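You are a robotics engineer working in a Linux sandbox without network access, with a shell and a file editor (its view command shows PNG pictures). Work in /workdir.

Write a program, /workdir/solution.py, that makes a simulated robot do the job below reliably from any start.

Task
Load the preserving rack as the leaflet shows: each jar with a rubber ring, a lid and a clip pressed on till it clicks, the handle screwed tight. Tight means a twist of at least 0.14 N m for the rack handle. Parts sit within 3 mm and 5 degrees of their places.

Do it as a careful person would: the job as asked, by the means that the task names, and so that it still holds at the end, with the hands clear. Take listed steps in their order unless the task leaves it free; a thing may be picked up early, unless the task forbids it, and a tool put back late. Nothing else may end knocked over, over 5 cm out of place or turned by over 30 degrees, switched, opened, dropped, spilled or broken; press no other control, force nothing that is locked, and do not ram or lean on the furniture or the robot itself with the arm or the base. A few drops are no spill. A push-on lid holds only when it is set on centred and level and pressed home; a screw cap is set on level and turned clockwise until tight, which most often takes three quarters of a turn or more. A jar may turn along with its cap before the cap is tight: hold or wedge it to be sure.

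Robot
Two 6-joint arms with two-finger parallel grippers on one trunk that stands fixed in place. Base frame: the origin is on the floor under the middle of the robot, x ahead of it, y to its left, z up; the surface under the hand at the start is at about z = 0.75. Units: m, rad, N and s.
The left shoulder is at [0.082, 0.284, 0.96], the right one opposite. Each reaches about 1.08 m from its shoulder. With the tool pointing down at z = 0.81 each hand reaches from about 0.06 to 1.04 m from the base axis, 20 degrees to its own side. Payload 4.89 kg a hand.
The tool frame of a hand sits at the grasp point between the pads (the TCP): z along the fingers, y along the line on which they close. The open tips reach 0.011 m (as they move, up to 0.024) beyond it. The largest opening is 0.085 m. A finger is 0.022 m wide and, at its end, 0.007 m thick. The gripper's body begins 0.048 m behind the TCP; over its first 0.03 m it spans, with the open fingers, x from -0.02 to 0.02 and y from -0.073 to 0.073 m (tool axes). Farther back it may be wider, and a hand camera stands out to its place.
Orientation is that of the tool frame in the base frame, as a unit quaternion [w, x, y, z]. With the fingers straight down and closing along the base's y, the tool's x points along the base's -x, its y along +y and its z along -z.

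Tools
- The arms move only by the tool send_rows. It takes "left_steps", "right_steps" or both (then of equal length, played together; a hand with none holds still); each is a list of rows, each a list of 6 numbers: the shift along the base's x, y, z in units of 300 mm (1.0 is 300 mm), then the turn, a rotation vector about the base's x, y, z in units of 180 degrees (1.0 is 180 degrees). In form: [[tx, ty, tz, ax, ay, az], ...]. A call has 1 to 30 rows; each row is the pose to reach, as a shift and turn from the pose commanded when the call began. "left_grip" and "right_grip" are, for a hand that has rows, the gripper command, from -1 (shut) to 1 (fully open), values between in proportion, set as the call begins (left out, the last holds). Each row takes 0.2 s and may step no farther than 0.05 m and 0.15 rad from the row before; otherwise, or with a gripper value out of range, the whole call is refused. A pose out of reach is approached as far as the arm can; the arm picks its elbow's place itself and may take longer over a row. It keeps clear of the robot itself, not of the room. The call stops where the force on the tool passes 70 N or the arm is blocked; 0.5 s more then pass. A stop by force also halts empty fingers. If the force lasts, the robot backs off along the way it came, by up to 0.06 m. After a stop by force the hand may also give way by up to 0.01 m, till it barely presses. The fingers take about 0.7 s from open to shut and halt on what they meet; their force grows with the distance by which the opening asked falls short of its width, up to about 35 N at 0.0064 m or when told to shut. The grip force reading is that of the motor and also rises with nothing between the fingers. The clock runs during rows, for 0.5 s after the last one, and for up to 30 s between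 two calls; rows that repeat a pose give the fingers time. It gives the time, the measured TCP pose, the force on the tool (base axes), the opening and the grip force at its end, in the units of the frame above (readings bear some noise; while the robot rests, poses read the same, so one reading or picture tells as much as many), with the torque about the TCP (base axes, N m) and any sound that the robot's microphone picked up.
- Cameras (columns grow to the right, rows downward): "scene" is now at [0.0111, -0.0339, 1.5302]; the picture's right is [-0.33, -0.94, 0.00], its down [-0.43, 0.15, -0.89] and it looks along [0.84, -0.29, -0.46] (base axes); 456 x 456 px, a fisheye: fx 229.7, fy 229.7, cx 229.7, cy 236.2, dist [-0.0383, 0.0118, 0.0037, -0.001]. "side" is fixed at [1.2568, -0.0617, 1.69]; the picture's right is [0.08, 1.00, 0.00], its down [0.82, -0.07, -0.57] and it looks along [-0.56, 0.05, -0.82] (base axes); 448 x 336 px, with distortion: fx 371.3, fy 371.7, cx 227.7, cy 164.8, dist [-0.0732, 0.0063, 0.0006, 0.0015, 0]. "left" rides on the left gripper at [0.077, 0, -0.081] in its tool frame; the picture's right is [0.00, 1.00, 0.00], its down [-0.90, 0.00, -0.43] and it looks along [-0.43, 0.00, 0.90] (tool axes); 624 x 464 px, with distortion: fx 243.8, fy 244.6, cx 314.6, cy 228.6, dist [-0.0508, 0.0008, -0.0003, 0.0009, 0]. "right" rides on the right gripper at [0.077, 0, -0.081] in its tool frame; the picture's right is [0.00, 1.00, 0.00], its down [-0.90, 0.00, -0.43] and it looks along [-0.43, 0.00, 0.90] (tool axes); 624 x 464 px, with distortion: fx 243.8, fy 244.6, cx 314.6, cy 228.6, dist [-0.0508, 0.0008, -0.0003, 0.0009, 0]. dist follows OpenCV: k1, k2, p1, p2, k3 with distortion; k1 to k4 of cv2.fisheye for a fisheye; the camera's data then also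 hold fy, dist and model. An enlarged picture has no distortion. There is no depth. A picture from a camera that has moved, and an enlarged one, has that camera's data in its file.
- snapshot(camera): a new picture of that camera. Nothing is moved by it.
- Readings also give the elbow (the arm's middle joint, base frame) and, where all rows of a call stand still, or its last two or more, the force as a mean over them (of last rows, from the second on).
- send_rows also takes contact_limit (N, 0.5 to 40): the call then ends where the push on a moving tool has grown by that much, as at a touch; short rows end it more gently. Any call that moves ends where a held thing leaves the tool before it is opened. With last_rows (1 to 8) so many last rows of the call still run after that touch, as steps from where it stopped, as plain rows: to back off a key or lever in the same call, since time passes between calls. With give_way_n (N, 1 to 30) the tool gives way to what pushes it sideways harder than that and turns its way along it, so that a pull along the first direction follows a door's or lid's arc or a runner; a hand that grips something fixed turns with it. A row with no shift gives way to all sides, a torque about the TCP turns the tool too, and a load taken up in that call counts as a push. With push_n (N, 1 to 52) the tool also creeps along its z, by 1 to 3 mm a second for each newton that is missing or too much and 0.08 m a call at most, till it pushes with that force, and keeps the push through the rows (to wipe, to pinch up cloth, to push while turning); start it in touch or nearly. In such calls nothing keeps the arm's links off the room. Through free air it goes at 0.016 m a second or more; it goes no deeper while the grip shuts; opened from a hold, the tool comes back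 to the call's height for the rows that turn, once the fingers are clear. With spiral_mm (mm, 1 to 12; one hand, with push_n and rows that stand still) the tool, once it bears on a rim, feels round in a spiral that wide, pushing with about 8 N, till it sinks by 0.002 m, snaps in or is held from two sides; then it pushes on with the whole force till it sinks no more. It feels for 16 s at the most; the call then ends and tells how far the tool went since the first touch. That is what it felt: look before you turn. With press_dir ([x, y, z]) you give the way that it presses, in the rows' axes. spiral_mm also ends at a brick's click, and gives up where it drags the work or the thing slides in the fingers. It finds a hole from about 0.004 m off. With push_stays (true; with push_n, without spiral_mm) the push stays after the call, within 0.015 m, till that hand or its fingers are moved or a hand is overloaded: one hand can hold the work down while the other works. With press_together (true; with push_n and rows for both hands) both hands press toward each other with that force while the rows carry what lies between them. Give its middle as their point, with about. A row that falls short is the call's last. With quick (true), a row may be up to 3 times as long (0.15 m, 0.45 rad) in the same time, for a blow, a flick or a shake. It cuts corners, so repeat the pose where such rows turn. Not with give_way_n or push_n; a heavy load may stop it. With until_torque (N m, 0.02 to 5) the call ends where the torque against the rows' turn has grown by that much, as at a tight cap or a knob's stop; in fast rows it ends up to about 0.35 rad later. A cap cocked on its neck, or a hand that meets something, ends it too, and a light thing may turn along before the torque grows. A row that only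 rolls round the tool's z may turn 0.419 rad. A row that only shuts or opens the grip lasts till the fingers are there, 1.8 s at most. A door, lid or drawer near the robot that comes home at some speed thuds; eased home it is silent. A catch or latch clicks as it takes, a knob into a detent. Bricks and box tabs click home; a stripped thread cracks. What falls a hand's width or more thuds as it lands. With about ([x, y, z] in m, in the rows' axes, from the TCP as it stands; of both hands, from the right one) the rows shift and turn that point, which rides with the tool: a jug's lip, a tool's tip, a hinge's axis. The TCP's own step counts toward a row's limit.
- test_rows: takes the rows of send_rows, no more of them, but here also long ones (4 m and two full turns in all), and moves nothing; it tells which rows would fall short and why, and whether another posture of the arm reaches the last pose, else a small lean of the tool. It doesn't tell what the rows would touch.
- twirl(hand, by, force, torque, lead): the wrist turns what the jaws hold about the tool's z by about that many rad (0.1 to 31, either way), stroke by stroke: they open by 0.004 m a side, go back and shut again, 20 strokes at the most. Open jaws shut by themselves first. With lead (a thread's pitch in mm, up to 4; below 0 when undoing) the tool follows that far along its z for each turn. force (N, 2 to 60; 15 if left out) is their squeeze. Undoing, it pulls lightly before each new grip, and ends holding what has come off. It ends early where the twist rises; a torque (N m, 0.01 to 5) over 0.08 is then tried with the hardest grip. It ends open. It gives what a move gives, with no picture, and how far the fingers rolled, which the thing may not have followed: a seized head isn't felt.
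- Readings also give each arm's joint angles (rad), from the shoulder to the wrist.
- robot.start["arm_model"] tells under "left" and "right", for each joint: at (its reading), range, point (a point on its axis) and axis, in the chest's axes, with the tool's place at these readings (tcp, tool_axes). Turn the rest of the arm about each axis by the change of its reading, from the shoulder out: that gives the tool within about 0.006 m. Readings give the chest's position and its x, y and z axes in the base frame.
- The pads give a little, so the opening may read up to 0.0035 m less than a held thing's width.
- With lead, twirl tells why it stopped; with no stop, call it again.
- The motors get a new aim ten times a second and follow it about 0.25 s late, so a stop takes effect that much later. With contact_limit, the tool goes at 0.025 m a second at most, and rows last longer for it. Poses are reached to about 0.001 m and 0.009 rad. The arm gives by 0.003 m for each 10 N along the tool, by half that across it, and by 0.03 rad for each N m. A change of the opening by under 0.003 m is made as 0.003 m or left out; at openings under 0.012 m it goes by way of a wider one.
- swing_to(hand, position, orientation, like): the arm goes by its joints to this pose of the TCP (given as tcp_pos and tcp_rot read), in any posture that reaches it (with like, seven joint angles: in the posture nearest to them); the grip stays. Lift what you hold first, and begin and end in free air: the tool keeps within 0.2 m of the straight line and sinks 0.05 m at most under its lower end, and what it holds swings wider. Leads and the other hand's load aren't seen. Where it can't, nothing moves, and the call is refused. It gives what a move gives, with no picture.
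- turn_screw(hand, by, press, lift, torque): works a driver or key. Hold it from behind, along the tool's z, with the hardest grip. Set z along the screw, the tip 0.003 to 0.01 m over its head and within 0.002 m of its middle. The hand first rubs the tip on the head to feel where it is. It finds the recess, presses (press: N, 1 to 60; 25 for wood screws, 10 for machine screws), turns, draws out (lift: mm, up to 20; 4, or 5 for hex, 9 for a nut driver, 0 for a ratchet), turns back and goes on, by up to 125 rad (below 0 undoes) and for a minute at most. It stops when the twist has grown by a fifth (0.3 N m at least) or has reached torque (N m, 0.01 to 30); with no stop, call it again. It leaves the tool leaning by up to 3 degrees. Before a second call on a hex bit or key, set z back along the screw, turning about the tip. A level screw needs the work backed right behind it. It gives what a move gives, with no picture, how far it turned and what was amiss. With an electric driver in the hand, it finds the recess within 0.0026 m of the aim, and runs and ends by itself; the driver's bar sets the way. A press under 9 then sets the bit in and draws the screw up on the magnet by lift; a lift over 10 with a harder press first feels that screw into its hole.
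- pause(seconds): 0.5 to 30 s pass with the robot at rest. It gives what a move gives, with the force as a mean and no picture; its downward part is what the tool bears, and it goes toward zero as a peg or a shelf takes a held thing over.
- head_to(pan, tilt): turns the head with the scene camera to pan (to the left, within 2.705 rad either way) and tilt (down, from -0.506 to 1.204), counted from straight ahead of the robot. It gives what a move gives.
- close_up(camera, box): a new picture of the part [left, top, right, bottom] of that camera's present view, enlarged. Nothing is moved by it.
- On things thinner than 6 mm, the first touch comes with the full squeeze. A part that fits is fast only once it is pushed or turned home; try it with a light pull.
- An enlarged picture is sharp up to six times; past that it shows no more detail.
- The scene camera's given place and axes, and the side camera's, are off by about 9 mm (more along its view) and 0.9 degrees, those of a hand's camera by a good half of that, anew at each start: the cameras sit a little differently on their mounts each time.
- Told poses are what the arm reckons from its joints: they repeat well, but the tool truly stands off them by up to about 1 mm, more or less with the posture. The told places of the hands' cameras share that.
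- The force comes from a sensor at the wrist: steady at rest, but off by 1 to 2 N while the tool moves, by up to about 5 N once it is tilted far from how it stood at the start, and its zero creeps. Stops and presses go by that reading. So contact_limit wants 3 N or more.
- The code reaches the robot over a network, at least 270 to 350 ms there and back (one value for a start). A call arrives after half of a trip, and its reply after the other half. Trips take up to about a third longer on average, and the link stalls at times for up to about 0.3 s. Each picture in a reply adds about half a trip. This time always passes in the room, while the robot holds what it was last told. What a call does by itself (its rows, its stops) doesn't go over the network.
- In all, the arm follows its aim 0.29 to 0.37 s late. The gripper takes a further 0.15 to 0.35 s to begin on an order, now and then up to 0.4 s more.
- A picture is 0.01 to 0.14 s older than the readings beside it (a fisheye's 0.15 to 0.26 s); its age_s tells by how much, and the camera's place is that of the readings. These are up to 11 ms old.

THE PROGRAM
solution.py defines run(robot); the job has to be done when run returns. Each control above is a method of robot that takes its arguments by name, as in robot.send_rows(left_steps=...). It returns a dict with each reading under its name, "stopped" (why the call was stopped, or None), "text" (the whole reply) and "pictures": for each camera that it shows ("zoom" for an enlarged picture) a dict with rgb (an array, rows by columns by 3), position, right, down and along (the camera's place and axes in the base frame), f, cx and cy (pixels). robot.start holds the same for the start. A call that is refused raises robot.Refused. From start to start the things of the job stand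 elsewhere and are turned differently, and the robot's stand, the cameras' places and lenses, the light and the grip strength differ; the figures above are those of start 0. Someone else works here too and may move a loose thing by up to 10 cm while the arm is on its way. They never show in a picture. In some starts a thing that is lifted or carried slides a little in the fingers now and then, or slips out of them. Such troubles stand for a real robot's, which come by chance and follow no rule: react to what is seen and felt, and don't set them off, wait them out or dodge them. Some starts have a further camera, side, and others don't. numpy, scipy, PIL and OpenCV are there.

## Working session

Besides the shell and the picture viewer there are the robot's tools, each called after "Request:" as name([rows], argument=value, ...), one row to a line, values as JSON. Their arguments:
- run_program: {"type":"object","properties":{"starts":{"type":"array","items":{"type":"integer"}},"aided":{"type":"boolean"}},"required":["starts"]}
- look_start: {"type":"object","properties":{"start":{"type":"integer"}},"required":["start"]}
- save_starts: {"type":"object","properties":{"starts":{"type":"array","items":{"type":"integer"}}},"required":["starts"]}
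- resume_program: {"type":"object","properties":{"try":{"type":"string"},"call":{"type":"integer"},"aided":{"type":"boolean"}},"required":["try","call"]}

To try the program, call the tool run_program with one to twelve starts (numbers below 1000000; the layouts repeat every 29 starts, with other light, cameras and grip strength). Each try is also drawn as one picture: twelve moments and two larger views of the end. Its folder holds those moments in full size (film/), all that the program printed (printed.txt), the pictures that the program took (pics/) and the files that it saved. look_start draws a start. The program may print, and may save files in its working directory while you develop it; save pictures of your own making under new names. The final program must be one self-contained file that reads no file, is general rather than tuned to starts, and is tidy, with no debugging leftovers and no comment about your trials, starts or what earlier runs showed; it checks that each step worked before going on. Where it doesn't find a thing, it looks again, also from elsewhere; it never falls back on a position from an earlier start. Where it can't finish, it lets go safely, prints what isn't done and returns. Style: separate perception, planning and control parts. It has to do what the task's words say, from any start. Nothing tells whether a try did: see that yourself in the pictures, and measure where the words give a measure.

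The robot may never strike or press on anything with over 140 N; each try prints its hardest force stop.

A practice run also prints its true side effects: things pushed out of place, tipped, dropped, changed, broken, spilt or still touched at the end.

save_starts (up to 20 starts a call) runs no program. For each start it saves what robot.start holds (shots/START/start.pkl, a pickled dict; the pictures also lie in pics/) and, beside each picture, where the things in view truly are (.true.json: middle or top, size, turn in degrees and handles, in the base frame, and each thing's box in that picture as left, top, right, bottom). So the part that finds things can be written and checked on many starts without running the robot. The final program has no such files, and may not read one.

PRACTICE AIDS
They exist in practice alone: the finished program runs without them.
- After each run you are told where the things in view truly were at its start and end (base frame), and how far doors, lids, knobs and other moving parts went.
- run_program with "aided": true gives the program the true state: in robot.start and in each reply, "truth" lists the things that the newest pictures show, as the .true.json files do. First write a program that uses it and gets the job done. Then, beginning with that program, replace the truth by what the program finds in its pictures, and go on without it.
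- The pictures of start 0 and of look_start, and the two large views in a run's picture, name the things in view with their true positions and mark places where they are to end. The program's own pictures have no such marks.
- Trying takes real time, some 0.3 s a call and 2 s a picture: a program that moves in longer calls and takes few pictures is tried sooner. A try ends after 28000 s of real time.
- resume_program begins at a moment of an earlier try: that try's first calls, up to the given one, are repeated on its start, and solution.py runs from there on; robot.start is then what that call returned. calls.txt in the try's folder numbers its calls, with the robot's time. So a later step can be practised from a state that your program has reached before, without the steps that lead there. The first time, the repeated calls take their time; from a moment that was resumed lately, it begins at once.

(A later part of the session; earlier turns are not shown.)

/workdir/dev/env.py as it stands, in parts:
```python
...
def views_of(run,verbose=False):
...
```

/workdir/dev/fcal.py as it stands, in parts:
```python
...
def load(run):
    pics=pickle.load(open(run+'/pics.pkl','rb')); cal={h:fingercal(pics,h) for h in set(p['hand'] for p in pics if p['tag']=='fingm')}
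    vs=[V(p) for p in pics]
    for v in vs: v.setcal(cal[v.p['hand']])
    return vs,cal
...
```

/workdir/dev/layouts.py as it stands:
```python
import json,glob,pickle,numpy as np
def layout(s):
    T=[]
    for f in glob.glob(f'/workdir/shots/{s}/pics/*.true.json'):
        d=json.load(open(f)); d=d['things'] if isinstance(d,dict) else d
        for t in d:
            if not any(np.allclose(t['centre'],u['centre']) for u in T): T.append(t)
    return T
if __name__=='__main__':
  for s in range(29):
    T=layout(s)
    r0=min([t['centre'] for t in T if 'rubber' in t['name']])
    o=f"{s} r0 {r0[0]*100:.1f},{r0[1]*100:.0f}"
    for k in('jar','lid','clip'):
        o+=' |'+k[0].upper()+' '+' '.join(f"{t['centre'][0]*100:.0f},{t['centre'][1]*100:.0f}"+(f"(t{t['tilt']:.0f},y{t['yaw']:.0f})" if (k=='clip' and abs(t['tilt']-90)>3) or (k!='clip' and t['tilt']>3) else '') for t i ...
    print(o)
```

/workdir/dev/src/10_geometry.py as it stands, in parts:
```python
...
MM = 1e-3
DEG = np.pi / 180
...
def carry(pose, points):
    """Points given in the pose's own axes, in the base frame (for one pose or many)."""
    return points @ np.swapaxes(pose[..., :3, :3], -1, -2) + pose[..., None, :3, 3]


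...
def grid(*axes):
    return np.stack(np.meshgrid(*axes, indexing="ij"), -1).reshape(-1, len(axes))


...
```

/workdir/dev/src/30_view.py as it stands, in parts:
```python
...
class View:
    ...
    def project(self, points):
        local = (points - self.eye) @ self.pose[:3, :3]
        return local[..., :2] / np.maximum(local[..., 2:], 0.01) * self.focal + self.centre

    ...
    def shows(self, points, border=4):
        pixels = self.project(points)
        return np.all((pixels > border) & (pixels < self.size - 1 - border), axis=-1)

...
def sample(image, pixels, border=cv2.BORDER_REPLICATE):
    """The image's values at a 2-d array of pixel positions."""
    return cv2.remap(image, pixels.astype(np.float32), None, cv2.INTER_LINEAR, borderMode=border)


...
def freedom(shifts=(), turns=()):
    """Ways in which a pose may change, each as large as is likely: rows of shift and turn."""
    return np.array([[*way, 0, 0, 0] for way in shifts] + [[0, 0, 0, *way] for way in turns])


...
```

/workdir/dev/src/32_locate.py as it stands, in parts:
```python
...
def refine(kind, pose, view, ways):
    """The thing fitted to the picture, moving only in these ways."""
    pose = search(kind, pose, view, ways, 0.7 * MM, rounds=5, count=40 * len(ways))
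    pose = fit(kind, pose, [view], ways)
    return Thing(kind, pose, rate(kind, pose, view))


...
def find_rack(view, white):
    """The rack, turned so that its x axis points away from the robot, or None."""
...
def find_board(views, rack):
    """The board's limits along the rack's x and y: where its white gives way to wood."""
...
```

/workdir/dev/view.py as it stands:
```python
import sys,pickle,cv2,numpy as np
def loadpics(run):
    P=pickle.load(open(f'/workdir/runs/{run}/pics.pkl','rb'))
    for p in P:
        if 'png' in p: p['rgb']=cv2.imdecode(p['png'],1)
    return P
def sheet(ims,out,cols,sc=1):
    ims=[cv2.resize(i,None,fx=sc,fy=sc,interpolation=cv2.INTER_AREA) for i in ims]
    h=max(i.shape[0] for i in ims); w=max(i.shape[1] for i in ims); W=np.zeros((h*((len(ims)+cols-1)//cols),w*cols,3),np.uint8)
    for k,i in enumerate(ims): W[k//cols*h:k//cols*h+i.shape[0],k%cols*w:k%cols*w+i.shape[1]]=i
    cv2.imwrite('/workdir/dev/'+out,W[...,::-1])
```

```bash
cd /workdir; cat dev/src/32_locate.py dev/src/40_kinematics.py; cat dev/env.py; cat /tmp/t8.py
```

```text
TABLE_TOP = 0.750
BOARD_THICKNESS = 12 * MM
RACK_THICKNESS = 5 * MM
WORKSPACE = np.array([(0.36, -0.70), (1.10, 0.48)])
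LEAST_SCORE = {JAR: 0.1, LID: 0.1, RING: 0.1, CLIP: 0.1, HANDLE: 0.1, RACK: 0.1}
LEVEL_WAYS = freedom([X * 2 * MM, Y * 2 * MM], [Z * 5 * DEG])


class Bench:
    """What stays put: table, board, rack and the leaflet that leans behind the board."""

    def __init__(self, rack, sides):
        """`sides` are the board's limits along the rack's x and y."""
        self.rack, self.sides = rack, sides
        self.board_top = rack[2, 3] - RACK_THICKNESS
        self.table_top = self.board_top - BOARD_THICKNESS
        self.origin = shifted(rack, -RACK_THICKNESS * Z)
        self.board = box(*sides, (-0.1, 0)).at(self.origin)
        self.ground = box((-1, 3), (-2, 2), (self.table_top - 0.1, self.table_top)) + self.board
        foot = self.origin @ frame((sides[0, 1] + 0.02, 0, -BOARD_THICKNESS), Y * 20 * DEG)
        self.behind = (box((0, 0.1), (-0.23, 0.25), (0, 0.31)).at(foot)
                       + box((sides[0, 1] + 0.13, 1), (-1, 1), (-0.1, 0.4)).at(self.origin))

    def inside_board(self, points):
        """How far inside the board's outline each point lies; negative outside."""
        local = carry(inverse(self.origin), points.reshape(-1, 3))[:, :2]
        depth = np.minimum(local - self.sides[:, 0], self.sides[:, 1] - local).min(-1)
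        return depth.reshape(points.shape[:-1])

    def before_leaflet(self, points):
        local = (points - self.origin[:3, 3]) @ self.origin[:3, :3]
        beside = np.abs(local[..., 1]) > 0.24
        return local[..., 0] < self.sides[0, 1] + np.where(beside, 0.08, 0.02)


def level_postures(kind):
    """The ways in which a thing stands or lies on a level surface."""
    spins = [turned(Z * turn) for turn in np.arange(36) * 10 * DEG]
    lying = [spin @ turned(X * 90 * DEG) for spin in spins]
    return {JAR: [np.eye(4)] + lying, CLIP: spins[:18] + lying}.get(kind, [np.eye(4)])


def leaning_postures(kind):
    """The ways in which a thing leans on an edge."""
    if kind is CLIP:
        return [lying @ turned(way * 24 * DEG)
                for lying in level_postures(CLIP)[18:] for way in (X, -X, Z, -Z)]
    if kind in (LID, RING):
        return [turned(way[:3] * 20 * DEG) for way in circle(1, 0, 8)]
    return []


def set_down(kind, pose, view, pixel, height):
    """The pose slid along the pixel's ray till the thing's lowest point is at that height."""
    under = pose[2, 3] - carry(pose, kind.points)[:, 2].min()
    return shifted(pose, view.on_level(pixel, height + under) - pose[:3, 3])


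def free_ways(kind, pose, view, across, deep, turn):
    """All the ways a thing can move, but for a round thing's spin."""
    sight = pointing(0 * Z, pose[:3, 3] - view.eye, view.pose[:3, 0])[:3, :3].T
    axes = pose[:3, :3].T[:2 if kind.round else 3]
    return freedom(sight * [[across], [across], [deep]], axes * turn)


def refine(kind, pose, view, ways):
    """The thing fitted to the picture, moving only in these ways."""
    pose = search(kind, pose, view, ways, 0.7 * MM, rounds=5, count=40 * len(ways))
    pose = fit(kind, pose, [view], ways)
    return Thing(kind, pose, rate(kind, pose, view))


def refine_freely(kind, pose, view, ground=None):
    """The thing fitted to the picture in any posture; resting on the ground, if given."""
    for grain, size in ((1.0 * MM, 1), (0.5 * MM, 0.5)):
        ways = free_ways(kind, pose, view, 1.5 * MM, 6 * MM, 8 * DEG) * size
        pose = search(kind, pose, view, ways, grain, ground)
    deep = 4 * MM if ground is None else 0.3 * MM
    pose = fit(kind, pose, [view], free_ways(kind, pose, view, 2 * MM, deep, 4 * DEG))
    penalty = 0.02 if ground is None else 0.02 + unrest(ground, carry(pose, kind.points))
    return Thing(kind, pose, rate(kind, pose, view) - penalty)


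def best_of(things):
    return max(things, key=lambda thing: thing.score, default=None)


def locate_resting(kind, view, pixel, radius, bench, least=0.0):
    """The best match near this pixel for a thing on the table, the board or its edge."""
    spot = view.on_level(pixel, bench.board_top)
    inside, span = bench.inside_board(spot), radius + kind.radius
    heights = [height for height, possible in ((bench.board_top, inside > -span),
                                               (bench.table_top, inside < span)) if possible]
    level, results = [], []
    for height in heights:
        guesses = [set_down(kind, pose, view, pixel, height) for pose in level_postures(kind)]
        level += [guess for guess in scan(kind, guesses, view, radius)[:4] if (
            bench.inside_board(guess.position) > -6 * MM if height == bench.board_top
            else bench.inside_board(carry(guess.pose, kind.points)).max() < 6 * MM)]
    for guess in sorted(level, key=lambda thing: -thing.score)[:3]:
        if guess.score > least:
            ways = LEVEL_WAYS[:2] if kind.round and guess.tilt < DEG else LEVEL_WAYS
            results.append(refine(kind, guess.pose, view, ways))
    if kind is JAR and results and best_of(results).tilt > 45 * DEG:
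        for turn in (0, np.pi):
            pose = nudged(best_of(results).pose, 0 * Z, Z * turn)
            results.append(refine(kind, scan(kind, [pose], view, 0.015)[0].pose, view, LEVEL_WAYS))
    if abs(inside) < span and leaning_postures(kind):
        guesses = [set_down(kind, pose, view, pixel, bench.table_top)
                   for pose in leaning_postures(kind)]
        leaning = [guess for guess in scan(kind, guesses, view, radius)[:12] if guess.score > least
                   and unrest(bench.board, carry(guess.pose, kind.points)) < 0.12]
        results += [refine_freely(kind, guess.pose, view, bench.ground) for guess in leaning[:3]]
    return best_of(results)


def locate_aloft(kind, view, pixel, radius, heights):
    """The best match near this pixel for a roughly upright thing at one of these heights."""
    guesses = [shifted(pose, view.on_level(pixel, height))
               for height in heights for pose in [np.eye(4)] + leaning_postures(kind)]
    level = scan(kind, guesses[::len(guesses) // len(heights)], view, radius)[:1]
    upright = freedom(np.eye(3) * [[2 * MM], [2 * MM], [6 * MM]])
    return best_of([refine(kind, guess.pose, view, upright) for guess in level]
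                   + [refine_freely(kind, guess.pose, view)
                      for guess in level + scan(kind, guesses, view, radius)[:2]])


def hint(kind, view, white):
    """A rough map of where in the picture things of this kind may be."""
    red, green, blue = np.moveaxis(view.log - np.float32(white), -1, 0)
    if kind is CLIP:
        corners = cv2.cornerMinEigenVal(green, int(0.008 / view.pixel_size(view.target)) + 2)
        return np.minimum(np.sqrt(np.maximum(corners, 0)) * 25, 1)
    if kind is JAR:
        return (green < -0.45) & (blue - green > -0.15) & (blue - red < 0.12) & (green > -2.4)
    if kind is LID:
        return (green - red > 0.07) & (green - blue > 0)
    if kind is RACK:
        return blue - red > 0.4
    return (red - green > 0.5) & (blue - green < -0.15)


def candidates(kind, view, white, bench=None, known=()):
    """Pixels where a thing of this kind may be, apart from the things already known."""
    likely = hint(kind, view, white).astype(np.float32)
    pixels = grid(np.arange(0, view.size[1], 4), np.arange(0, view.size[0], 4))[:, ::-1]
    points = view.on_level(pixels, TABLE_TOP + 0.02)
    allowed = np.all((points[:, :2] > WORKSPACE[0]) & (points[:, :2] < WORKSPACE[1]), axis=1)
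    cover = view.cover + union(known).grown(4 * MM)
    allowed &= ~cover.hide(view.on_level(pixels, TABLE_TOP), view.eye)
    if bench is not None:
        allowed &= bench.before_leaflet(points)
    shape = -(-view.size[::-1] // 4)
    likely = cv2.resize(likely, tuple(shape[::-1]), interpolation=cv2.INTER_AREA) * allowed.reshape(shape)
    cell = 4 * view.pixel_size(view.target)
    likely = cv2.GaussianBlur(likely, (0, 0), (0.04 if kind is RACK else 0.013) / cell).ravel()
    found = []
    while likely.max() > 0.08 and len(found) < 12:
        peak = likely.argmax()
        found.append(pixels[peak].astype(float))
        likely[norm(pixels - pixels[peak]) * cell / 4 < (0.12 if kind is RACK else 0.036)] = 0
    return found


def find_rack(view, white):
    """The rack, turned so that its x axis points away from the robot, or None."""
    results = []
    for pixel in candidates(RACK, view, white)[:2]:
        place = view.on_level(pixel, TABLE_TOP + BOARD_THICKNESS + RACK_THICKNESS)
        guesses = [frame(place, Z * turn) for turn in np.arange(-42, 45, 6) * DEG]
        results += [refine(RACK, guess.pose, view, LEVEL_WAYS)
                    for guess in scan(RACK, guesses, view, 0.04, 2 * MM)[:1]]
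    return best_of(results)


def find_board(views, rack):
    """The board's limits along the rack's x and y: where its white gives way to wood."""
    sides = np.zeros((2, 2))
    steps = np.arange(0.105, 0.45, MM)
    for axis, sign in itertools.product((0, 1), (-1, 1)):
        abreast = np.arange(-0.1, 0.1, 0.004)[:, None, None] * np.eye(3)[1 - axis]
        points = abreast + sign * steps[:, None] * np.eye(3)[axis] - RACK_THICKNESS * Z
        points = carry(rack, points.reshape(-1, 3)).reshape(points.shape)
        wood, seen = np.zeros(len(steps)), np.zeros(len(steps))
        for view in views:
            colour = sample(view.log, view.project(points))
            shown = view.shows(points)
            wood += np.sum(shown & (colour[..., 0] - colour[..., 2] > 0.6), axis=0)
            seen += shown.sum(0)
        share = wood / np.maximum(seen, 1)
        wide = np.convolve(share > 0.6, np.ones(12), "valid") > 11.5
        sides[axis, int(sign > 0)] = sign * steps[wide.argmax() if wide.any() else -1]
    return sides


def board_white(view, rack):
    """The board's colour in this view, taken from round the rack."""
    points = carry(rack, circle(0.115, -RACK_THICKNESS)[:, :3])
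    points = points[view.shows(points)]
    return np.median(sample(view.log, view.project(points)[None])[0], axis=0)


def find_things(kind, view, white, bench, known):
    """Things of this kind in the view, besides those whose solids are in `known`."""
    found = []
    for pixel in candidates(kind, view, white, bench, known):
        spot = view.on_level(pixel, TABLE_TOP)[None]
        if union(thing.solids for thing in found).grown(4 * MM).hide(spot, view.eye)[0]:
            continue
        if kind is RING:
            thing = locate_aloft(kind, view, pixel, 0.03, [bench.board_top + 5 * MM])
        elif kind is HANDLE:
            thing = locate_aloft(kind, view, pixel, 0.02, [bench.board_top + 0.12])
        else:
            thing = locate_resting(kind, view, pixel, 0.035 if kind is JAR else 0.025, bench, 0.15)
        if thing and thing.score > LEAST_SCORE[kind]:
            found.append(thing)
    return found


class Kinematics:
    """One arm. Its angles are heading, shoulder, elbow, wrist dip, wrist swing and spin."""

    UPPER, FORE, WRIST, TOOL, OFFSET = 0.425, 0.3922, 0.0997, 0.2420, 0.1333

    def __init__(self, shoulder):
        self.base = np.asarray(shoulder, float)
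        self.offset = -np.sign(self.base[1]) * self.OFFSET

    @staticmethod
    def _plane(heading):
        c, s, zero = np.cos(heading), np.sin(heading), 0 * heading
        return np.stack([c, s, zero], -1), np.stack([-s, c, zero], -1)

    def angles(self, poses):
        """The angles for one tool pose or many; the elbow's is NaN out of reach."""
        x, z = poses[..., :3, 0], poses[..., :3, 2]
        wrist = poses[..., :3, 3] - self.TOOL * z - self.base
        with np.errstate(invalid="ignore"):
            heading = (np.arctan2(wrist[..., 1], wrist[..., 0])
                       - np.arcsin(self.offset / norm(wrist[..., :2])))
            out, side = self._plane(heading)
            link = unit(np.cross(z, side))
            end = wrist - self.WRIST * link
            reach, height = dot(end, out), end[..., 2]
            elbow = np.arccos((reach ** 2 + height ** 2 - self.UPPER ** 2 - self.FORE ** 2)
                              / (2 * self.UPPER * self.FORE))
        shoulder = np.arctan2(reach, height) - np.arctan2(
            self.FORE * np.sin(elbow), self.UPPER + self.FORE * np.cos(elbow))
        dip = np.arctan2(-link[..., 2], dot(link, out))
        swing = np.arcsin(np.clip(dot(z, side), -1, 1))
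        spin = np.arctan2(dot(np.cross(x, link), z), -dot(link, x))
        return np.stack([heading, shoulder, elbow, dip, swing, spin], -1)

    def chain(self, angles):
        """The tool pose for these angles, and where the elbow and the wrist joints are."""
        heading, shoulder, elbow, dip, swing, spin = np.moveaxis(angles, -1, 0)[..., None]
        out, side = self._plane(heading[..., 0])
        knee = self.base + self.UPPER * (np.sin(shoulder) * out + np.cos(shoulder) * Z)
        end = knee + self.FORE * (np.sin(shoulder + elbow) * out + np.cos(shoulder + elbow) * Z)
        link = np.cos(dip) * out - np.sin(dip) * Z
        wrist = end + self.offset * side + self.WRIST * link
        z = np.cos(swing) * np.cross(side, link) + np.sin(swing) * side
        x = -np.cos(spin) * link + np.sin(spin) * np.cross(link, z)
        poses = np.zeros(angles.shape[:-1] + (4, 4))
        poses[..., :3, :] = np.stack([x, np.cross(z, x), z, wrist + self.TOOL * z], -1)
        poses[..., 3, 3] = 1
        return poses, np.stack([knee, end, end + self.offset * side, wrist], -2)
import sys,glob,pickle,time; sys.path.insert(0,'/workdir/dev')
for f in sorted(glob.glob('/workdir/dev/src/*.py')): exec(compile(open(f).read(),f,'exec'))
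from view import loadpics,sheet
from layouts import layout
np.set_printoptions(suppress=True,precision=2,linewidth=170)
def views_of(run,verbose=False):
    P=loadpics(run); M={}
    for h in('left','right'):
        M[h],sc=calibrate([View(p) for p in P if p['hand']==h and p['tag']=='fing'][:3])
        if verbose: d,w=difference(CAMERA_MOUNT,M[h]); print(run,h,d*1e3,w/DEG,round(sc,2))
    out=[]
    for p in P:
        if 'dist' not in p and p['tag']!='fing': v=View(p,M[p['hand']],cover=gripper_solids(.085).grown(.002)); v.p=p; out.append(v)
    return out,M
def draw(v,things,text='',crop=None):
    im=v.p['rgb'].copy()
    for t in things:
        for u in v.project(carry(t.pose,outline(t.kind,t.pose,v)[:,:3])): cv2.circle(im,tuple(np.rint(u*16).astype(int).tolist()),14,(0,255,0) if t.kind is not LID else (255,0,255),-1,cv2.LINE_AA,4)
    cv2.putText(im,text,(4,20),0,.7,(0,0,255),2); return im
exec(open('/workdir/dev/env.py').read())
tag=sys.argv[1]; R={}; TT={}
for s in map(int,sys.argv[2:]):
    vs,M=views_of(f'010_start{s}'); T=layout(s); A=[v for v in vs if v.p['tag']=='all']
    rack=find_rack(A[1],(0,0,0)); sides=find_board(A,rack.pose); B=Bench(rack.pose,sides); W=board_white(A[1],rack.pose)
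    print(s,round(rack.score,2),rack.position*1e3,round(np.arctan2(rack.pose[1,0],rack.pose[0,0])/DEG,1),sides.ravel()*1e3)
    T.append(dict(name='x handle',centre=rack.position+[-.155,0,.115]))
    known=[rack.solids]
    for kind in(LID,RING,HANDLE,JAR,CLIP):
        tr=np.array([t['centre'] for t in T if t['name'].split()[1]==kind.name]); best=np.zeros(len(tr)); t0=time.time(); new=[]
        for v in vs:
            if v.p['tag']!=tag: continue
            for th in find_things(kind,v,W,B,known):
                d=norm(tr-th.position); k=d.argmin()
                if d[k]<.013: best[k]=max(best[k],th.score); new.append(th.solids); R.setdefault((kind.name,'err'),[]).append(-d[k]*1e3)
                else: R.setdefault((kind.name,'false'),[]).append(-th.score); 
                if d[k]>=.013 and th.score>.33: print('  false',kind.name,th.position*1e3,round(th.score,2),round(d[k]*1e3),round(th.tilt/DEG))
        known+=new; R.setdefault((kind.name,'true'),[]).extend(best); TT[kind.name]=TT.get(kind.name,0)+time.time()-t0
        if best.min()<.25: print('  miss',kind.name,tr[best<.25]*1e3)
for k in sorted(R): print(k,len(R[k]),np.abs(np.sort(R[k])[:8]))
print({k:round(t/len(sys.argv[2:]),1) for k,t in TT.items()})
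```

```bash
cd /workdir; cat dev/layouts.py dev/view.py dev/exp_survey.py dev/lib0.py; ls runs/010_start4 runs/011_start4 | head -40; cat shots/4/pics/*scene.true.json | head -c 3000
```

```text
import json,glob,pickle,numpy as np
def layout(s):
    T=[]
    for f in glob.glob(f'/workdir/shots/{s}/pics/*.true.json'):
        d=json.load(open(f)); d=d['things'] if isinstance(d,dict) else d
        for t in d:
            if not any(np.allclose(t['centre'],u['centre']) for u in T): T.append(t)
    return T
if __name__=='__main__':
  for s in range(29):
    T=layout(s)
    r0=min([t['centre'] for t in T if 'rubber' in t['name']])
    o=f"{s} r0 {r0[0]*100:.1f},{r0[1]*100:.0f}"
    for k in('jar','lid','clip'):
        o+=' |'+k[0].upper()+' '+' '.join(f"{t['centre'][0]*100:.0f},{t['centre'][1]*100:.0f}"+(f"(t{t['tilt']:.0f},y{t['yaw']:.0f})" if (k=='clip' and abs(t['tilt']-90)>3) or (k!='clip' and t['tilt']>3) else '') for t in sorted(T,key=lambda t:t['centre']) if k in t['name'])
    print(o)
import sys,pickle,cv2,numpy as np
def loadpics(run):
    P=pickle.load(open(f'/workdir/runs/{run}/pics.pkl','rb'))
    for p in P:
        if 'png' in p: p['rgb']=cv2.imdecode(p['png'],1)
    return P
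def sheet(ims,out,cols,sc=1):
    ims=[cv2.resize(i,None,fx=sc,fy=sc,interpolation=cv2.INTER_AREA) for i in ims]
    h=max(i.shape[0] for i in ims); w=max(i.shape[1] for i in ims); W=np.zeros((h*((len(ims)+cols-1)//cols),w*cols,3),np.uint8)
    for k,i in enumerate(ims): W[k//cols*h:k//cols*h+i.shape[0],k%cols*w:k%cols*w+i.shape[1]]=i
    cv2.imwrite('/workdir/dev/'+out,W[...,::-1])

import pickle
def pose_of(r,h):
    T=frame(r[h+'_tcp_pos']); T[:3,:3]=Rotation.from_quat(np.roll(r[h+'_tcp_rot'],-1)).as_matrix(); return T
def run(robot):
    S={'r':robot.start}; K={h:Kinematics([.06,y,.96]) for h,y in(('left',.42),('right',-.42))}; pics=[]
    def go(h,T):
        a,b=K[h].angles(pose_of(S['r'],h)),K[h].angles(T); assert np.isfinite(b).all(),T
        n=int(np.ceil(max(np.abs(b-a).max()/0.1,norm(T[:3,3]-pose_of(S['r'],h)[:3,3])/0.035)))+1
        P=list(K[h].chain(a+(b-a)*np.arange(1,n+1)[:,None]/n)[0])+[T]*2
        while P:
            c=pose_of(S['r'],h); rows=[list(np.r_[d/0.3,w/np.pi]) for d,w in(difference(c,p) for p in P[:24])]; P=P[24:]
            S['r']=robot.send_rows(**{h+'_steps':rows})
    def keep(p,h,tag,**k):
        p=dict(p); p['png']=cv2.imencode('.png',p.pop('rgb'))[1]; p.update(hand=h,tag=tag,tcp=pose_of(S['r'],h),**k); pics.append(p)
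    def zoom(h,box,tag): keep(robot.close_up(camera=h,box=box)['pictures']['zoom'],h,tag,box=box)
    for h,y in(('left',.5),('right',-.6)):
        go(h,pointing([.42,y,.98],-Z,-X))
        for b in([140,200,490,460],[150,240,290,344],[340,240,480,344]): zoom(h,b,'fing')
    for h,y,s in(('right',-.45,1),('right',-.15,1),('left',.2,-1)):
        eye=np.array([.72,y,1.23]); T=pointing([0,0,0],-Z+s*Y*0.09,s*Y); T[:3,3]=eye-T[:3,:3]@[.077,0,-.0814]
        go(h,T); keep(robot.snapshot(camera=h)['pictures'][h],h,'wide')
        zoom(h,[130,0,500,270],'all')
        for b in([130,10,320,150],[305,10,495,150],[130,125,320,265],[305,125,495,265]): zoom(h,b,'tile')
        if y==-.15: go(h,pointing([.42,-.6,.98],-Z,-X))
    pickle.dump(pics,open('pics.pkl','wb'))
import numpy as np, pickle, cv2, time
from scipy.spatial.transform import Rotation as Rot
def R_of(q): return Rot.from_quat([q[1],q[2],q[3],q[0]]).as_matrix()
def q_of(R):
    q=Rot.from_matrix(R).as_quat(); return [float(q[3]),float(q[0]),float(q[1]),float(q[2])]
def rv(v): return Rot.from_rotvec(v).as_matrix()
DOWN=np.diag([-1.,1,-1])
def ori(yaw=0,pitch=0,roll=0):
    "yaw about base z, pitch: fingers lean away from the camera side (deg)"
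    return rv([0,0,np.radians(yaw)])@rv([0,-np.radians(pitch),0])@rv([np.radians(roll),0,0])@DOWN
def proj(pic,P):
    P=np.atleast_2d(P)-pic['position']
    C=np.stack([P@pic['right'],P@pic['down'],P@pic['along']],1)
    x,y=C[:,0]/C[:,2],C[:,1]/C[:,2]
    if pic.get('model')=='radial':
        k1,k2,p1,p2,k3=pic['dist']; r2=x*x+y*y; s=1+k1*r2+k2*r2*r2
        x,y=x*s+2*p1*x*y+p2*(r2+2*x*x),y*s+p1*(r2+2*y*y)+2*p2*x*y
    return np.stack([pic['f']*x+pic['cx'],pic.get('fy',pic['f'])*y+pic['cy']],1)
class Bot:
    def __init__(s,robot):
        s.r=robot; s.last=robot.start; s.pics=[]
    def pose(s,h): return np.array(s.last[h+'_tcp_pos']),R_of(s.last[h+'_tcp_rot'])
    def move(s,h,p=None,R=None,grip=None,step=0.04,hold=0,**kw):
        p0,R0=s.pose(h)
        p=p0 if p is None else np.array(p,float); R=R0 if R is None else R
        w=Rot.from_matrix(R@R0.T).as_rotvec(); d=p-p0
        n=int(min(30-hold,max(1,np.ceil(np.linalg.norm(d)/step),np.ceil(np.linalg.norm(w)/0.14))))
        rows=[list(map(float,np.r_[d/0.3,w/np.pi]*min(1,(i+1)/n))) for i in range(n+hold)]
        a={h+'_steps':rows}
        if grip is not None: a[h+'_grip']=float(grip/0.085*2-1)
        s.last=s.r.send_rows(**a,**kw); return s.last
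    def snap(s,h,tag=''):
        r=s.r.snapshot(camera=h); p=dict(r['pictures'][h]); p.update(hand=h,tag=tag,read={k:v for k,v in s.last.items() if k not in('pictures','text')},truth=r.get('truth')); s.pics.append(p); s.full=p; return p
    def zoombox(s,h,box,tag=''):
        r=s.r.close_up(camera=h,box=[int(b) for b in box]); p=dict(r['pictures']['zoom']); p.update(hand=h,tag=tag,box=box,read={k:v for k,v in s.last.items() if k not in('pictures','text')}); s.pics.append(p); return p
    def zoom(s,h,P,half,tag=''):
        pic=s.full; u,v=proj(pic,np.array(P))[0]
        d=(np.array(P)-pic['position'])@pic['along']; k=half/d*pic['f']
        return s.zoombox(h,[max(0,u-k*1.34),max(0,v-k),min(624,u+k*1.34),min(464,v+k)],tag)
    def save(s,name='pics.pkl'): pickle.dump(s.pics,open(name,'wb'))
    def say(s,h,tag=''):
        l=s.last; log(tag,'t',l['time'],l[h+'_tcp_pos'],'F',l[h+'_wrist_force'],'T',l[h+'_wrist_torque'],'w',l[h+'_gripper_width'],l[h+'_grip_force'],[x[:170] if not x.startswith('stopped in row') else x[:75] for x in l['text'].split('\n') if not x.startswith(('time','left','right','chest','head'))])
def log(*a):
    with open('log.txt','a') as f: print(*a,file=f)
def aim(target,R,dist,up=12):
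    "tcp position so that the camera sees target `up` degrees above its axis"
    a=np.radians(25.5-up); d=R@np.array([-np.sin(a),0,np.cos(a)])
    return np.array(target)-dist*d-R@np.array([0.077,0,-0.0814])
def tip(w): return 0.011-0.044+np.sqrt(0.0575**2-(0.037-(0.0854-w)/2)**2)
def truth(b,name,near,cam='right'):
    T=b.r.snapshot(camera=cam)['truth']; T=T['things'] if isinstance(T,dict) else T
    T=[t for t in T if name in t['name']]; t=min(T,key=lambda t:np.linalg.norm(np.array(t['centre'])[:2]-near[:2])); log('truth',t['name'],t['centre'],t['yaw'],t['tilt'],t['foot_top_z']); return t

def fing(b,h):
    b.snap(h,'fing'); b.zoombox(h,[150,240,290,344],'fingz'); b.zoombox(h,[340,240,480,344],'fingz'); b.zoombox(h,[140,200,490,460],'fingm')
runs/010_start4:
calls.txt
film
film.png
pics
pics.pkl
printed.txt
solution.py

runs/011_start4:
calls.txt
film
film.png
pics
pics.pkl
printed.txt
solution.py
{"time_s": 0.0, "things": [{"name": "plum jar", "centre": [0.616, 0.051, 0.777], "size": [0.054, 0.053, 0.084], "yaw": -90.0, "tilt": 90, "foot_top_z": [0.741, 0.814], "box": [170, 223, 184, 247]}, {"name": "rubber ring", "centre": [0.725, -0.25, 0.77], "size": [0.054, 0.054, 0.003], "yaw": -90.0, "tilt": 0, "foot_top_z": [0.769, 0.772]}, {"name": "glass lid", "centre": [0.737, -0.168, 0.768], "size": [0.054, 0.054, 0.013], "yaw": 75.0, "tilt": 0, "foot_top_z": [0.762, 0.775], "box": [216, 202, 228, 211]}, {"name": "plum jar", "centre": [0.805, 0.085, 0.804], "size": [0.054, 0.053, 0.084], "yaw": -90.0, "tilt": 0, "foot_top_z": [0.762, 0.846], "box": [157, 192, 172, 212]}, {"name": "rubber ring", "centre": [0.805, -0.25, 0.77], "size": [0.054, 0.054, 0.003], "yaw": -90.0, "tilt": 0, "foot_top_z": [0.769, 0.772]}, {"name": "glass lid", "centre": [0.805, -0.335, 0.768], "size":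 [0.054, 0.054, 0.013], "yaw": -90.0, "tilt": 0, "foot_top_z": [0.762, 0.775], "box": [247, 188, 259, 197]}, {"name": "plum jar", "centre": [0.892, 0.108, 0.804], "size": [0.054, 0.053, 0.084], "yaw": 96.0, "tilt": 0, "foot_top_z": [0.762, 0.846], "box": [152, 182, 166, 201]}, {"name": "rubber ring", "centre": [0.885, -0.25, 0.77], "size": [0.054, 0.054, 0.003], "yaw": -90.0, "tilt": 0, "foot_top_z": [0.769, 0.772]}, {"name": "glass lid", "centre": [0.853, -0.426, 0.767], "size": [0.054, 0.054, 0.013], "yaw": 25.0, "tilt": 23, "foot_top_z": [0.746, 0.787], "box": [261, 180, 271, 188]}, {"name": "plum jar", "centre": [0.965, 0.085, 0.804], "size": [0.054, 0.053, 0.084], "yaw": -90.0, "tilt": 0, "foot_top_z": [0.762, 0.846], "box": [156, 173, 170, 191]}, {"name": "rubber ring", "centre": [0.965, -0.25, 0.77], "size": [0.054, 0.054, 0.003], "yaw": -90.0, "tilt": 0, "foot_top_z": [0.769, 0.772]}, {"name": "glass lid", "centre": [1.005, -0.353, 0.768], "size": [0.054, 0.054, 0.013], "yaw": 115.0, "tilt": 0, "foot_top_z": [0.762, 0.775]}, {"name": "spring clip", "centre": [0.686, 0.239, 0.769], "size": [0.064, 0.014, 0.041], "yaw": 167.0, "tilt": 90, "foot_top_z": [0.762, 0.776], "box": [129, 226, 140, 239]}, {"name": "spring clip", "centre": [0.865, 0.262, 0.766], "size": [0.064, 0.014, 0.041], "yaw": 147.0, "tilt": 91, "foot_top_z": [0.749, 0.782], "box": [127, 201, 138, 214]}, {"name": "spring clip", "centre": [0.885, 0.165, 0.782], "size": [0.064, 0.014, 0.041], "yaw": 0.0, "tilt": 0, "foot_top_z": [0.762, 0.803]}, {"name": "spring clip", "centre": [0.946, 0.213, 0.769], "size": [0.064, 0.014, 0.041], "yaw": 57.0, "tilt": 90, "foot_top_z": [0.762, 0.776], "box": [134, 191, 147, 199]}]}
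```

View /workdir/start0/pics/000_right.png

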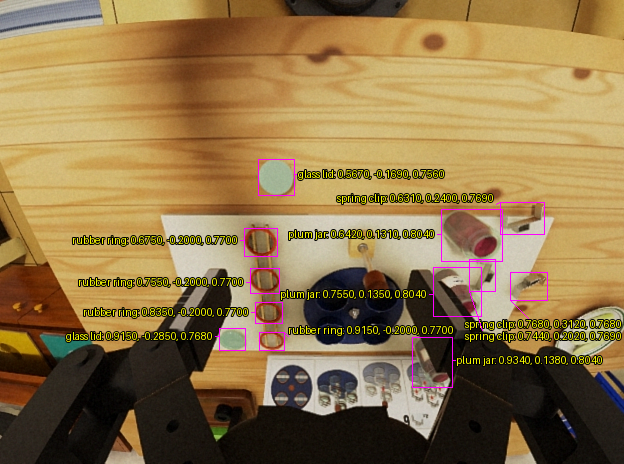

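View /workdir/start0/pics/000_side.png

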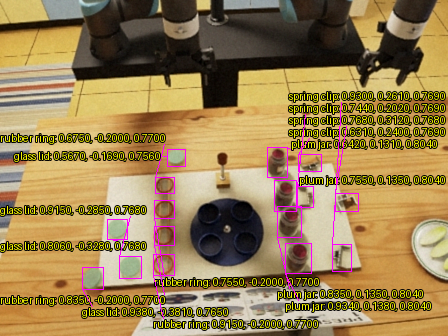

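```bash
cd /workdir/dev; python3 layouts.py; cat > /tmp/v1.py <<'E'
exec(open('/workdir/dev/env.py').read())
P=loadpics('010_start4')
sheet([p['rgb'] for p in P if p['tag'] in('wide','all')],'a.png',3,1)
E
OMP_NUM_THREADS=1 python3 /tmp/v1.py
```

```text
0 r0 67.5,-20 |J 64,13 76,14 84,14 93,14 |L 57,-17 81,-33 92,-28 94,-38(t20,y76) |C 63,24 74,20 77,31(t76,y-70) 93,26
1 r0 67.5,-25 |J 57,20(t90,y90) 76,8 84,8 92,8 |L 67,-39 84,-34 86,-40 92,-39 |C 62,-1 85,22 93,21 94,14
2 r0 67.5,-30 |J 67,-22 75,8 84,4 92,4 |L 54,-15 76,-38 79,-46 95,-41 |C 62,-2(t74,y74) 80,21(t77,y106) 88,22(t117,y160) 92,12
3 r0 67.5,-25 |J 58,4 76,8 84,8 93,13 |L 64,-35 75,-36 87,-35 95,-42(t17,y-115) |C 66,-14 74,21 83,23 95,24
4 r0 72.5,-25 |J 62,5(t90,y-90) 80,8 89,11 96,8 |L 74,-17 80,-34 85,-43(t23,y25) 100,-35 |C 69,24 86,26 88,16(t0,y0) 95,21
5 r0 72.5,-20 |J 65,-0 80,14 88,14 98,16 |L 64,-17 79,-38(t18,y-142) 84,-28 94,-37(t25,y151) |C 75,30 80,22(t0,y0) 85,28 94,29
6 r0 67.5,-35 |J 59,-10 76,-2 86,-0 94,1 |L 73,-51 76,-44 84,-44 89,-51 |C 62,10(t79,y133) 80,8 84,14 90,16(t76,y-96)
7 r0 67.5,-35 |J 56,-4(t90,y96) 76,-2 84,1 93,1 |L 55,-18 79,-52(t26,y-85) 81,-44 91,-52 |C 64,-9 75,13 85,11 95,13
8 r0 67.5,-30 |J 55,14(t90,y83) 76,4 84,4 92,4 |L 68,-43 76,-45 85,-42 95,-45 |C 58,5 75,18 86,20 96,12(t76,y-25)
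9 r0 67.5,-35 |J 55,-24(t90,y81) 76,-2 84,-2 94,-1 |L 73,-52(t25,y111) 76,-44 83,-51 93,-53(t18,y180) |C 65,-8 76,16 86,13 96,12
10 r0 67.5,-25 |J 58,-10 76,8 84,8 92,8 |L 55,-19 75,-43(t20,y-170) 80,-34 94,-33 |C 64,17 76,26 89,16 96,24
11 r0 72.5,-25 |J 63,-12 80,8 88,8 96,13 |L 68,-33 79,-43(t21,y-49) 93,-43(t20,y-86) 94,-35 |C 67,-4(t117,y-89) 80,20 86,19 101,25
12 r0 67.5,-25 |J 59,8 76,8 85,7 93,8 |L 54,-32 76,-34 85,-43(t20,y18) 96,-41(t19,y160) |C 70,20 84,20 88,26 96,23
13 r0 67.5,-25 |J 58,-4 76,8 84,8 92,8 |L 65,-32 79,-34 80,-43(t24,y162) 92,-36 |C 59,-14 79,19 84,24 93,24
14 r0 67.5,-25 |J 60,10 76,6 84,8 92,8 |L 65,-34 76,-43(t20,y100) 84,-43(t22,y-70) 92,-34 |C 61,16 78,21 87,22 95,16
15 r0 72.5,-25 |J 65,22 80,8 88,8 96,8 |L 58,-7 86,-32 88,-41 98,-39 |C 65,6 83,17 84,25 97,26
16 r0 67.5,-35 |J 58,-12 76,-2 84,-2 92,-2 |L 68,-25 77,-52(t25,y-124) 83,-43 93,-50 |C 59,-21 84,11 94,15 95,6
17 r0 67.5,-30 |J 60,-26 76,4 84,4 92,4 |L 57,-38 76,-39 91,-39 92,-48(t21,y159) |C 60,-4 81,13 89,16 92,12(t0,y0)
18 r0 67.5,-35 |J 68,-7 76,-2 84,-2 94,-0 |L 57,-34 74,-53(t20,y-13) 84,-44 94,-46 |C 63,6(t122,y-97) 77,16 86,6 90,16
19 r0 72.5,-30 |J 78,18 80,4 90,7 96,4 |L 71,-47 82,-45 90,-40 91,-48(t18,y63) |C 68,-19 87,14 90,19 100,19
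20 r0 72.5,-35 |J 73,13 80,1 89,3 96,-2 |L 70,-53(t23,y59) 80,-53(t19,y14) 80,-44 90,-52(t25,y55) |C 66,-14(t102,y-105) 82,11 97,14 97,6
21 r0 72.5,-25 |J 70,20 80,8 88,8 96,8 |L 72,-15 84,-34 93,-41 101,-39(t25,y-78) |C 65,6 85,20 91,25 91,19
22 r0 67.5,-35 |J 59,8 76,-2 84,-2 92,-2 |L 72,-51 76,-44 83,-50 92,-49 |C 69,10 84,15 84,7 96,16
23 r0 67.5,-20 |J 54,22(t90,y-91) 76,14 84,14 92,14 |L 60,0(t14,y-54) 86,-38(t22,y26) 92,-28 95,-37(t18,y157) |C 61,9(t71,y89) 81,28 92,22(t0,y0) 94,26
24 r0 72.5,-30 |J 72,8 80,4 88,3 96,4 |L 77,-49(t17,y-118) 85,-48(t23,y1) 85,-38 99,-40 |C 64,-21 82,17 90,19 101,18(t77,y23)
25 r0 67.5,-35 |J 70,14 76,-2 83,-2 92,-0 |L 56,-31 83,-51 84,-44 92,-51 |C 67,-12 77,5 90,12 95,12
26 r0 67.5,-20 |J 66,-12 76,14 84,14 91,12 |L 67,-30 75,-36 83,-35 93,-28 |C 58,0 74,32 76,22(t0,y0) 81,27
27 r0 67.5,-30 |J 60,-23 75,5 84,4 92,4 |L 61,-14(t15,y82) 76,-38 76,-48(t22,y18) 88,-39 |C 62,11(t113,y-90) 75,18 84,19 91,21(t77,y68)
28 r0 67.5,-20 |J 68,8 76,14 87,14 94,14 |L 50,-25 76,-37 94,-29 95,-37(t19,y-106) |C 64,26 74,25 82,28 90,28
```

View /workdir/dev/a.png

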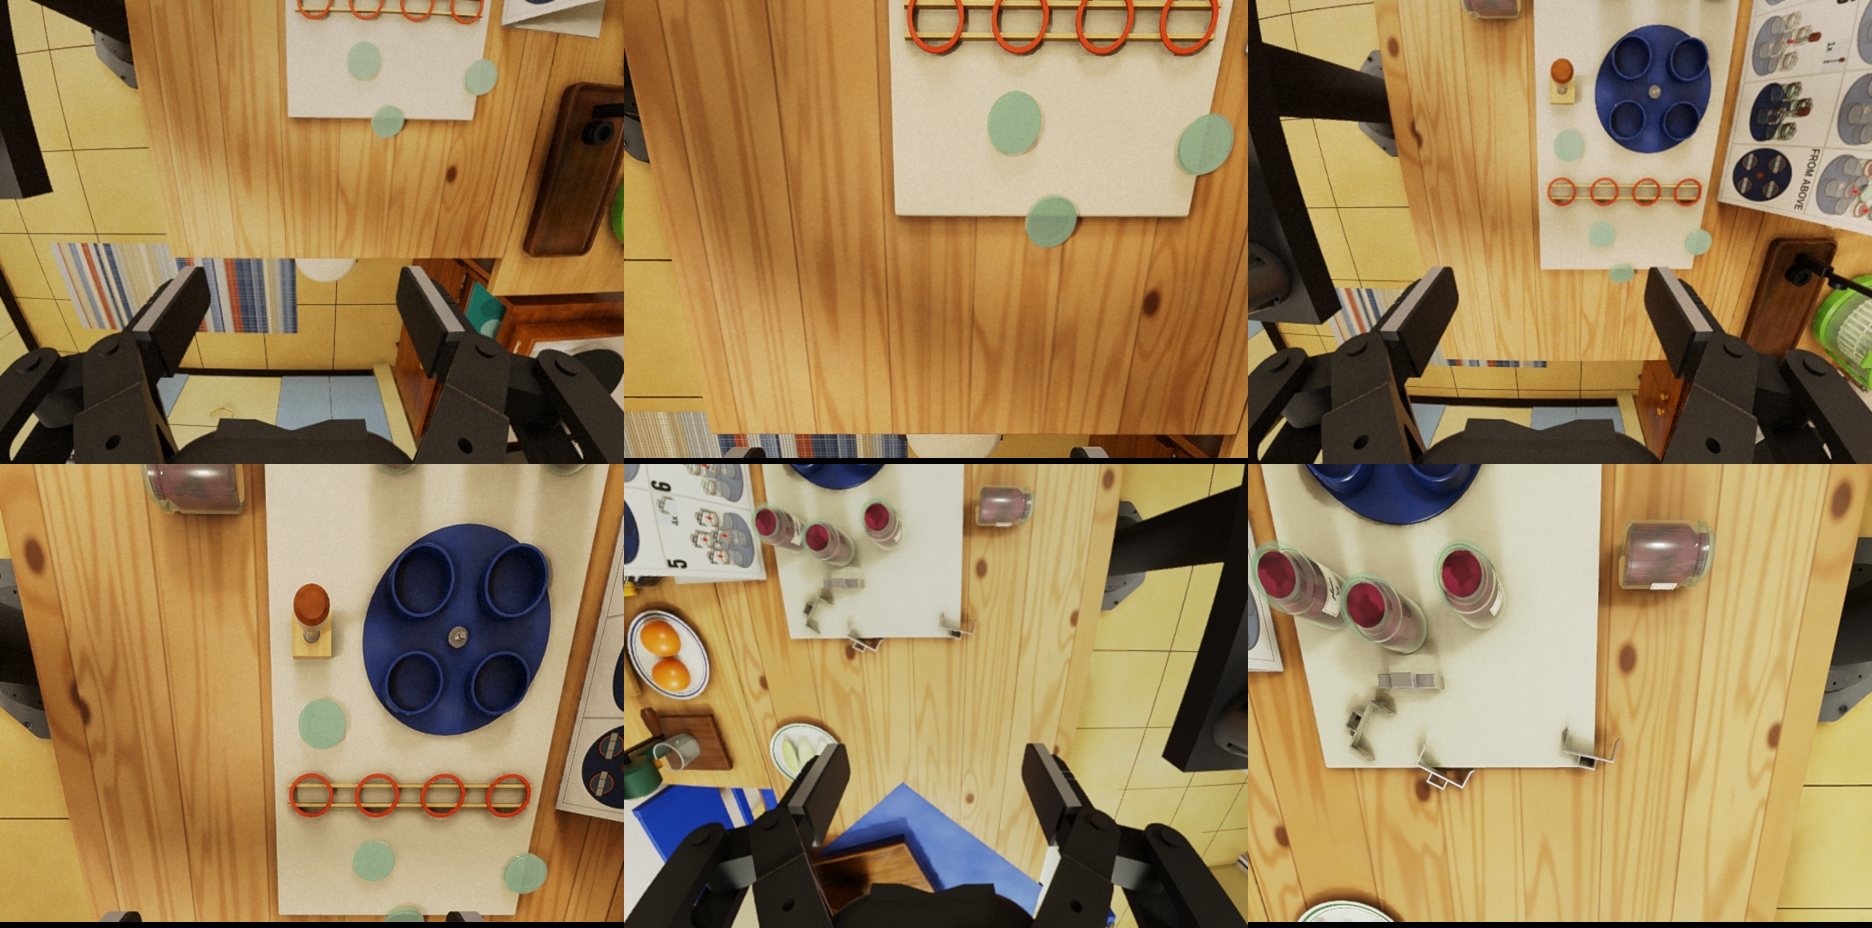

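```bash
cd /workdir/dev; cat > /tmp/v2.py <<'E'
exec(open('/workdir/dev/env.py').read())
for s in (2,9,4):
    vs,M=views_of(f'010_start{s}'); A=[v for v in vs if v.p['tag']=='all']
    rack=find_rack(A[1],(0,0,0))
    pts=carry(rack.pose,grid(np.arange(-.19,.12,.01),np.arange(-.33,.33,.01),[-.005]))
    o=[]
    for v in vs:
        q=pts[v.shows(pts)]
        if len(q)>150: o.append(v.p['hand'][0]+v.p['tag'][0]+str(np.round(np.percentile(sample(v.log,v.project(q)[None])[0],70,axis=0),2)))
    print(s,' '.join(o))
    print([ (find_board([v],rack.pose).ravel()*1e3).round() for v in A])
    r=refine(RACK,rack.pose,A[1],freedom([X*2*MM,Y*2*MM,Z*5*MM],[Z*2*DEG])); print(r.position*1e3,r.score)
E
OMP_NUM_THREADS=1 python3 /tmp/v2.py; python3 - <<'E'
import pickle
d=pickle.load(open('/workdir/shots/4/start.pkl','rb'))
print([k for k in d]); print({k:v for k,v in d['pictures']['left'].items() if k!='rgb'}); print(d['arm_model']['left'])
E
```

```text
2 ra[5.37 5.31 5.11] rt[5.41 5.33 5.09] rt[5.48 5.42 5.23] ra[5.34 5.26 5.01] rt[5.44 5.39 5.23] rt[5.34 5.26 5.  ] rt[5.28 5.19 4.92] rt[5.29 5.19 4.93] la[5.48 5.43 5.28] lt[5.52 5.47 5.28] lt[5.55 5.51 5.39]
[array([-449.,  130., -340.,  449.]), array([-201.,  129., -153.,  449.]), array([-449.,  449., -449.,  339.])]
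[ 830.97 -129.16  762.75] 0.897567678874036
9 ra[5.32 5.35 5.26] rt[5.25 5.27 5.17] rt[5.31 5.34 5.26] rt[5.32 5.33 5.2 ] ra[5.28 5.29 5.18] rt[5.33 5.36 5.33] rt[5.26 5.29 5.17] rt[5.3  5.31 5.18] rt[5.29 5.28 5.13] la[5.45 5.46 5.39] lt[5.46 5.47 5.39] lt[5.36 5.37 5.31]
[array([-202.,  129., -360.,  449.]), array([-201.,  130., -449.,  449.]), array([-449.,  449., -449.,  342.])]
[ 829.31 -180.41  762.01] 0.9072866127289128
4 ra[5.42 5.35 5.22] rt[5.32 5.26 5.12] ra[5.36 5.28 5.08] rt[5.26 5.18 4.94] rt[5.32 5.24 5.03] la[5.43 5.42 5.33] lt[5.48 5.47 5.37] lt[5.38 5.37 5.28]
[array([-449.,  449., -341.,  449.]), array([-201.,  129., -180.,  449.]), array([-201.,  130., -449.,  339.])]
[880.25 -78.79 764.12] 0.900017530505566
['stopped', 'text', 'time', 'left_tcp_pos', 'left_tcp_rot', 'left_wrist_force', 'left_wrist_torque', 'left_gripper_width', 'left_grip_force', 'left_joint angles', 'left_elbow', 'right_tcp_pos', 'right_tcp_rot', 'right_wrist_force', 'right_wrist_torque', 'right_gripper_width', 'right_grip_force', 'right_joint angles', 'right_elbow', 'chest position', 'chest axes', 'head pan, tilt', 'pictures', 'arm_model']
{'position': array([0.5285, 0.2694, 1.1072]), 'right': array([ 9.e-04,  1.e+00, -1.e-03]), 'down': array([ 9.030e-01, -4.000e-04,  4.295e-01]), 'along': array([ 0.4295, -0.0013, -0.903 ]), 'f': 243.8, 'cx': 314.6, 'cy': 228.6, 'fy': 244.6, 'dist': array([-0.0508,  0.0008, -0.0003,  0.0009,  0.    ]), 'model': 'radial', 'age_s': 0.033}
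{'at': [0.0295, 0.17349, 0.0, 1.68407, 1.85738, 1.57045, 0.02932], 'range': [[-2.96706, 2.96706], [-1.65806, 1.95477], [0.0, 0.0], [0.03491, 2.86234], [-1.15192, 4.76475], [-2.96706, 2.96706], [-3.05433, 3.05433]], 'point': [[0.06, 0.42, 0.0], [0.0559, 0.2821, 0.0], [0.0559, 0.2821, 0.0], [0.1331, 0.4108, 0.4186], [0.509, 0.3998, 0.3078], [0.5052, 0.2728, 0.3078], [0.6052, 0.2698, 0.2078]], 'axis': [[0.0, 0.0, -1.0], [0.0294, 0.9996, 0.0], [0.0, 0.0, 0.0], [0.0294, 0.9996, 0.0], [-0.0294, -0.9996, 0.0], [0.9996, -0.0294, -0.0001], [0.0001, 0.0004, 1.0]], 'slides': [False, False, False, False, False, False, False], 'tcp': [0.6051, 0.2698, 0.0657], 'tool_axes': [[-1.0, 0.0001, 0.0001], [0.0001, 1.0, -0.0004], [-0.0001, -0.0004, -1.0]]}
```

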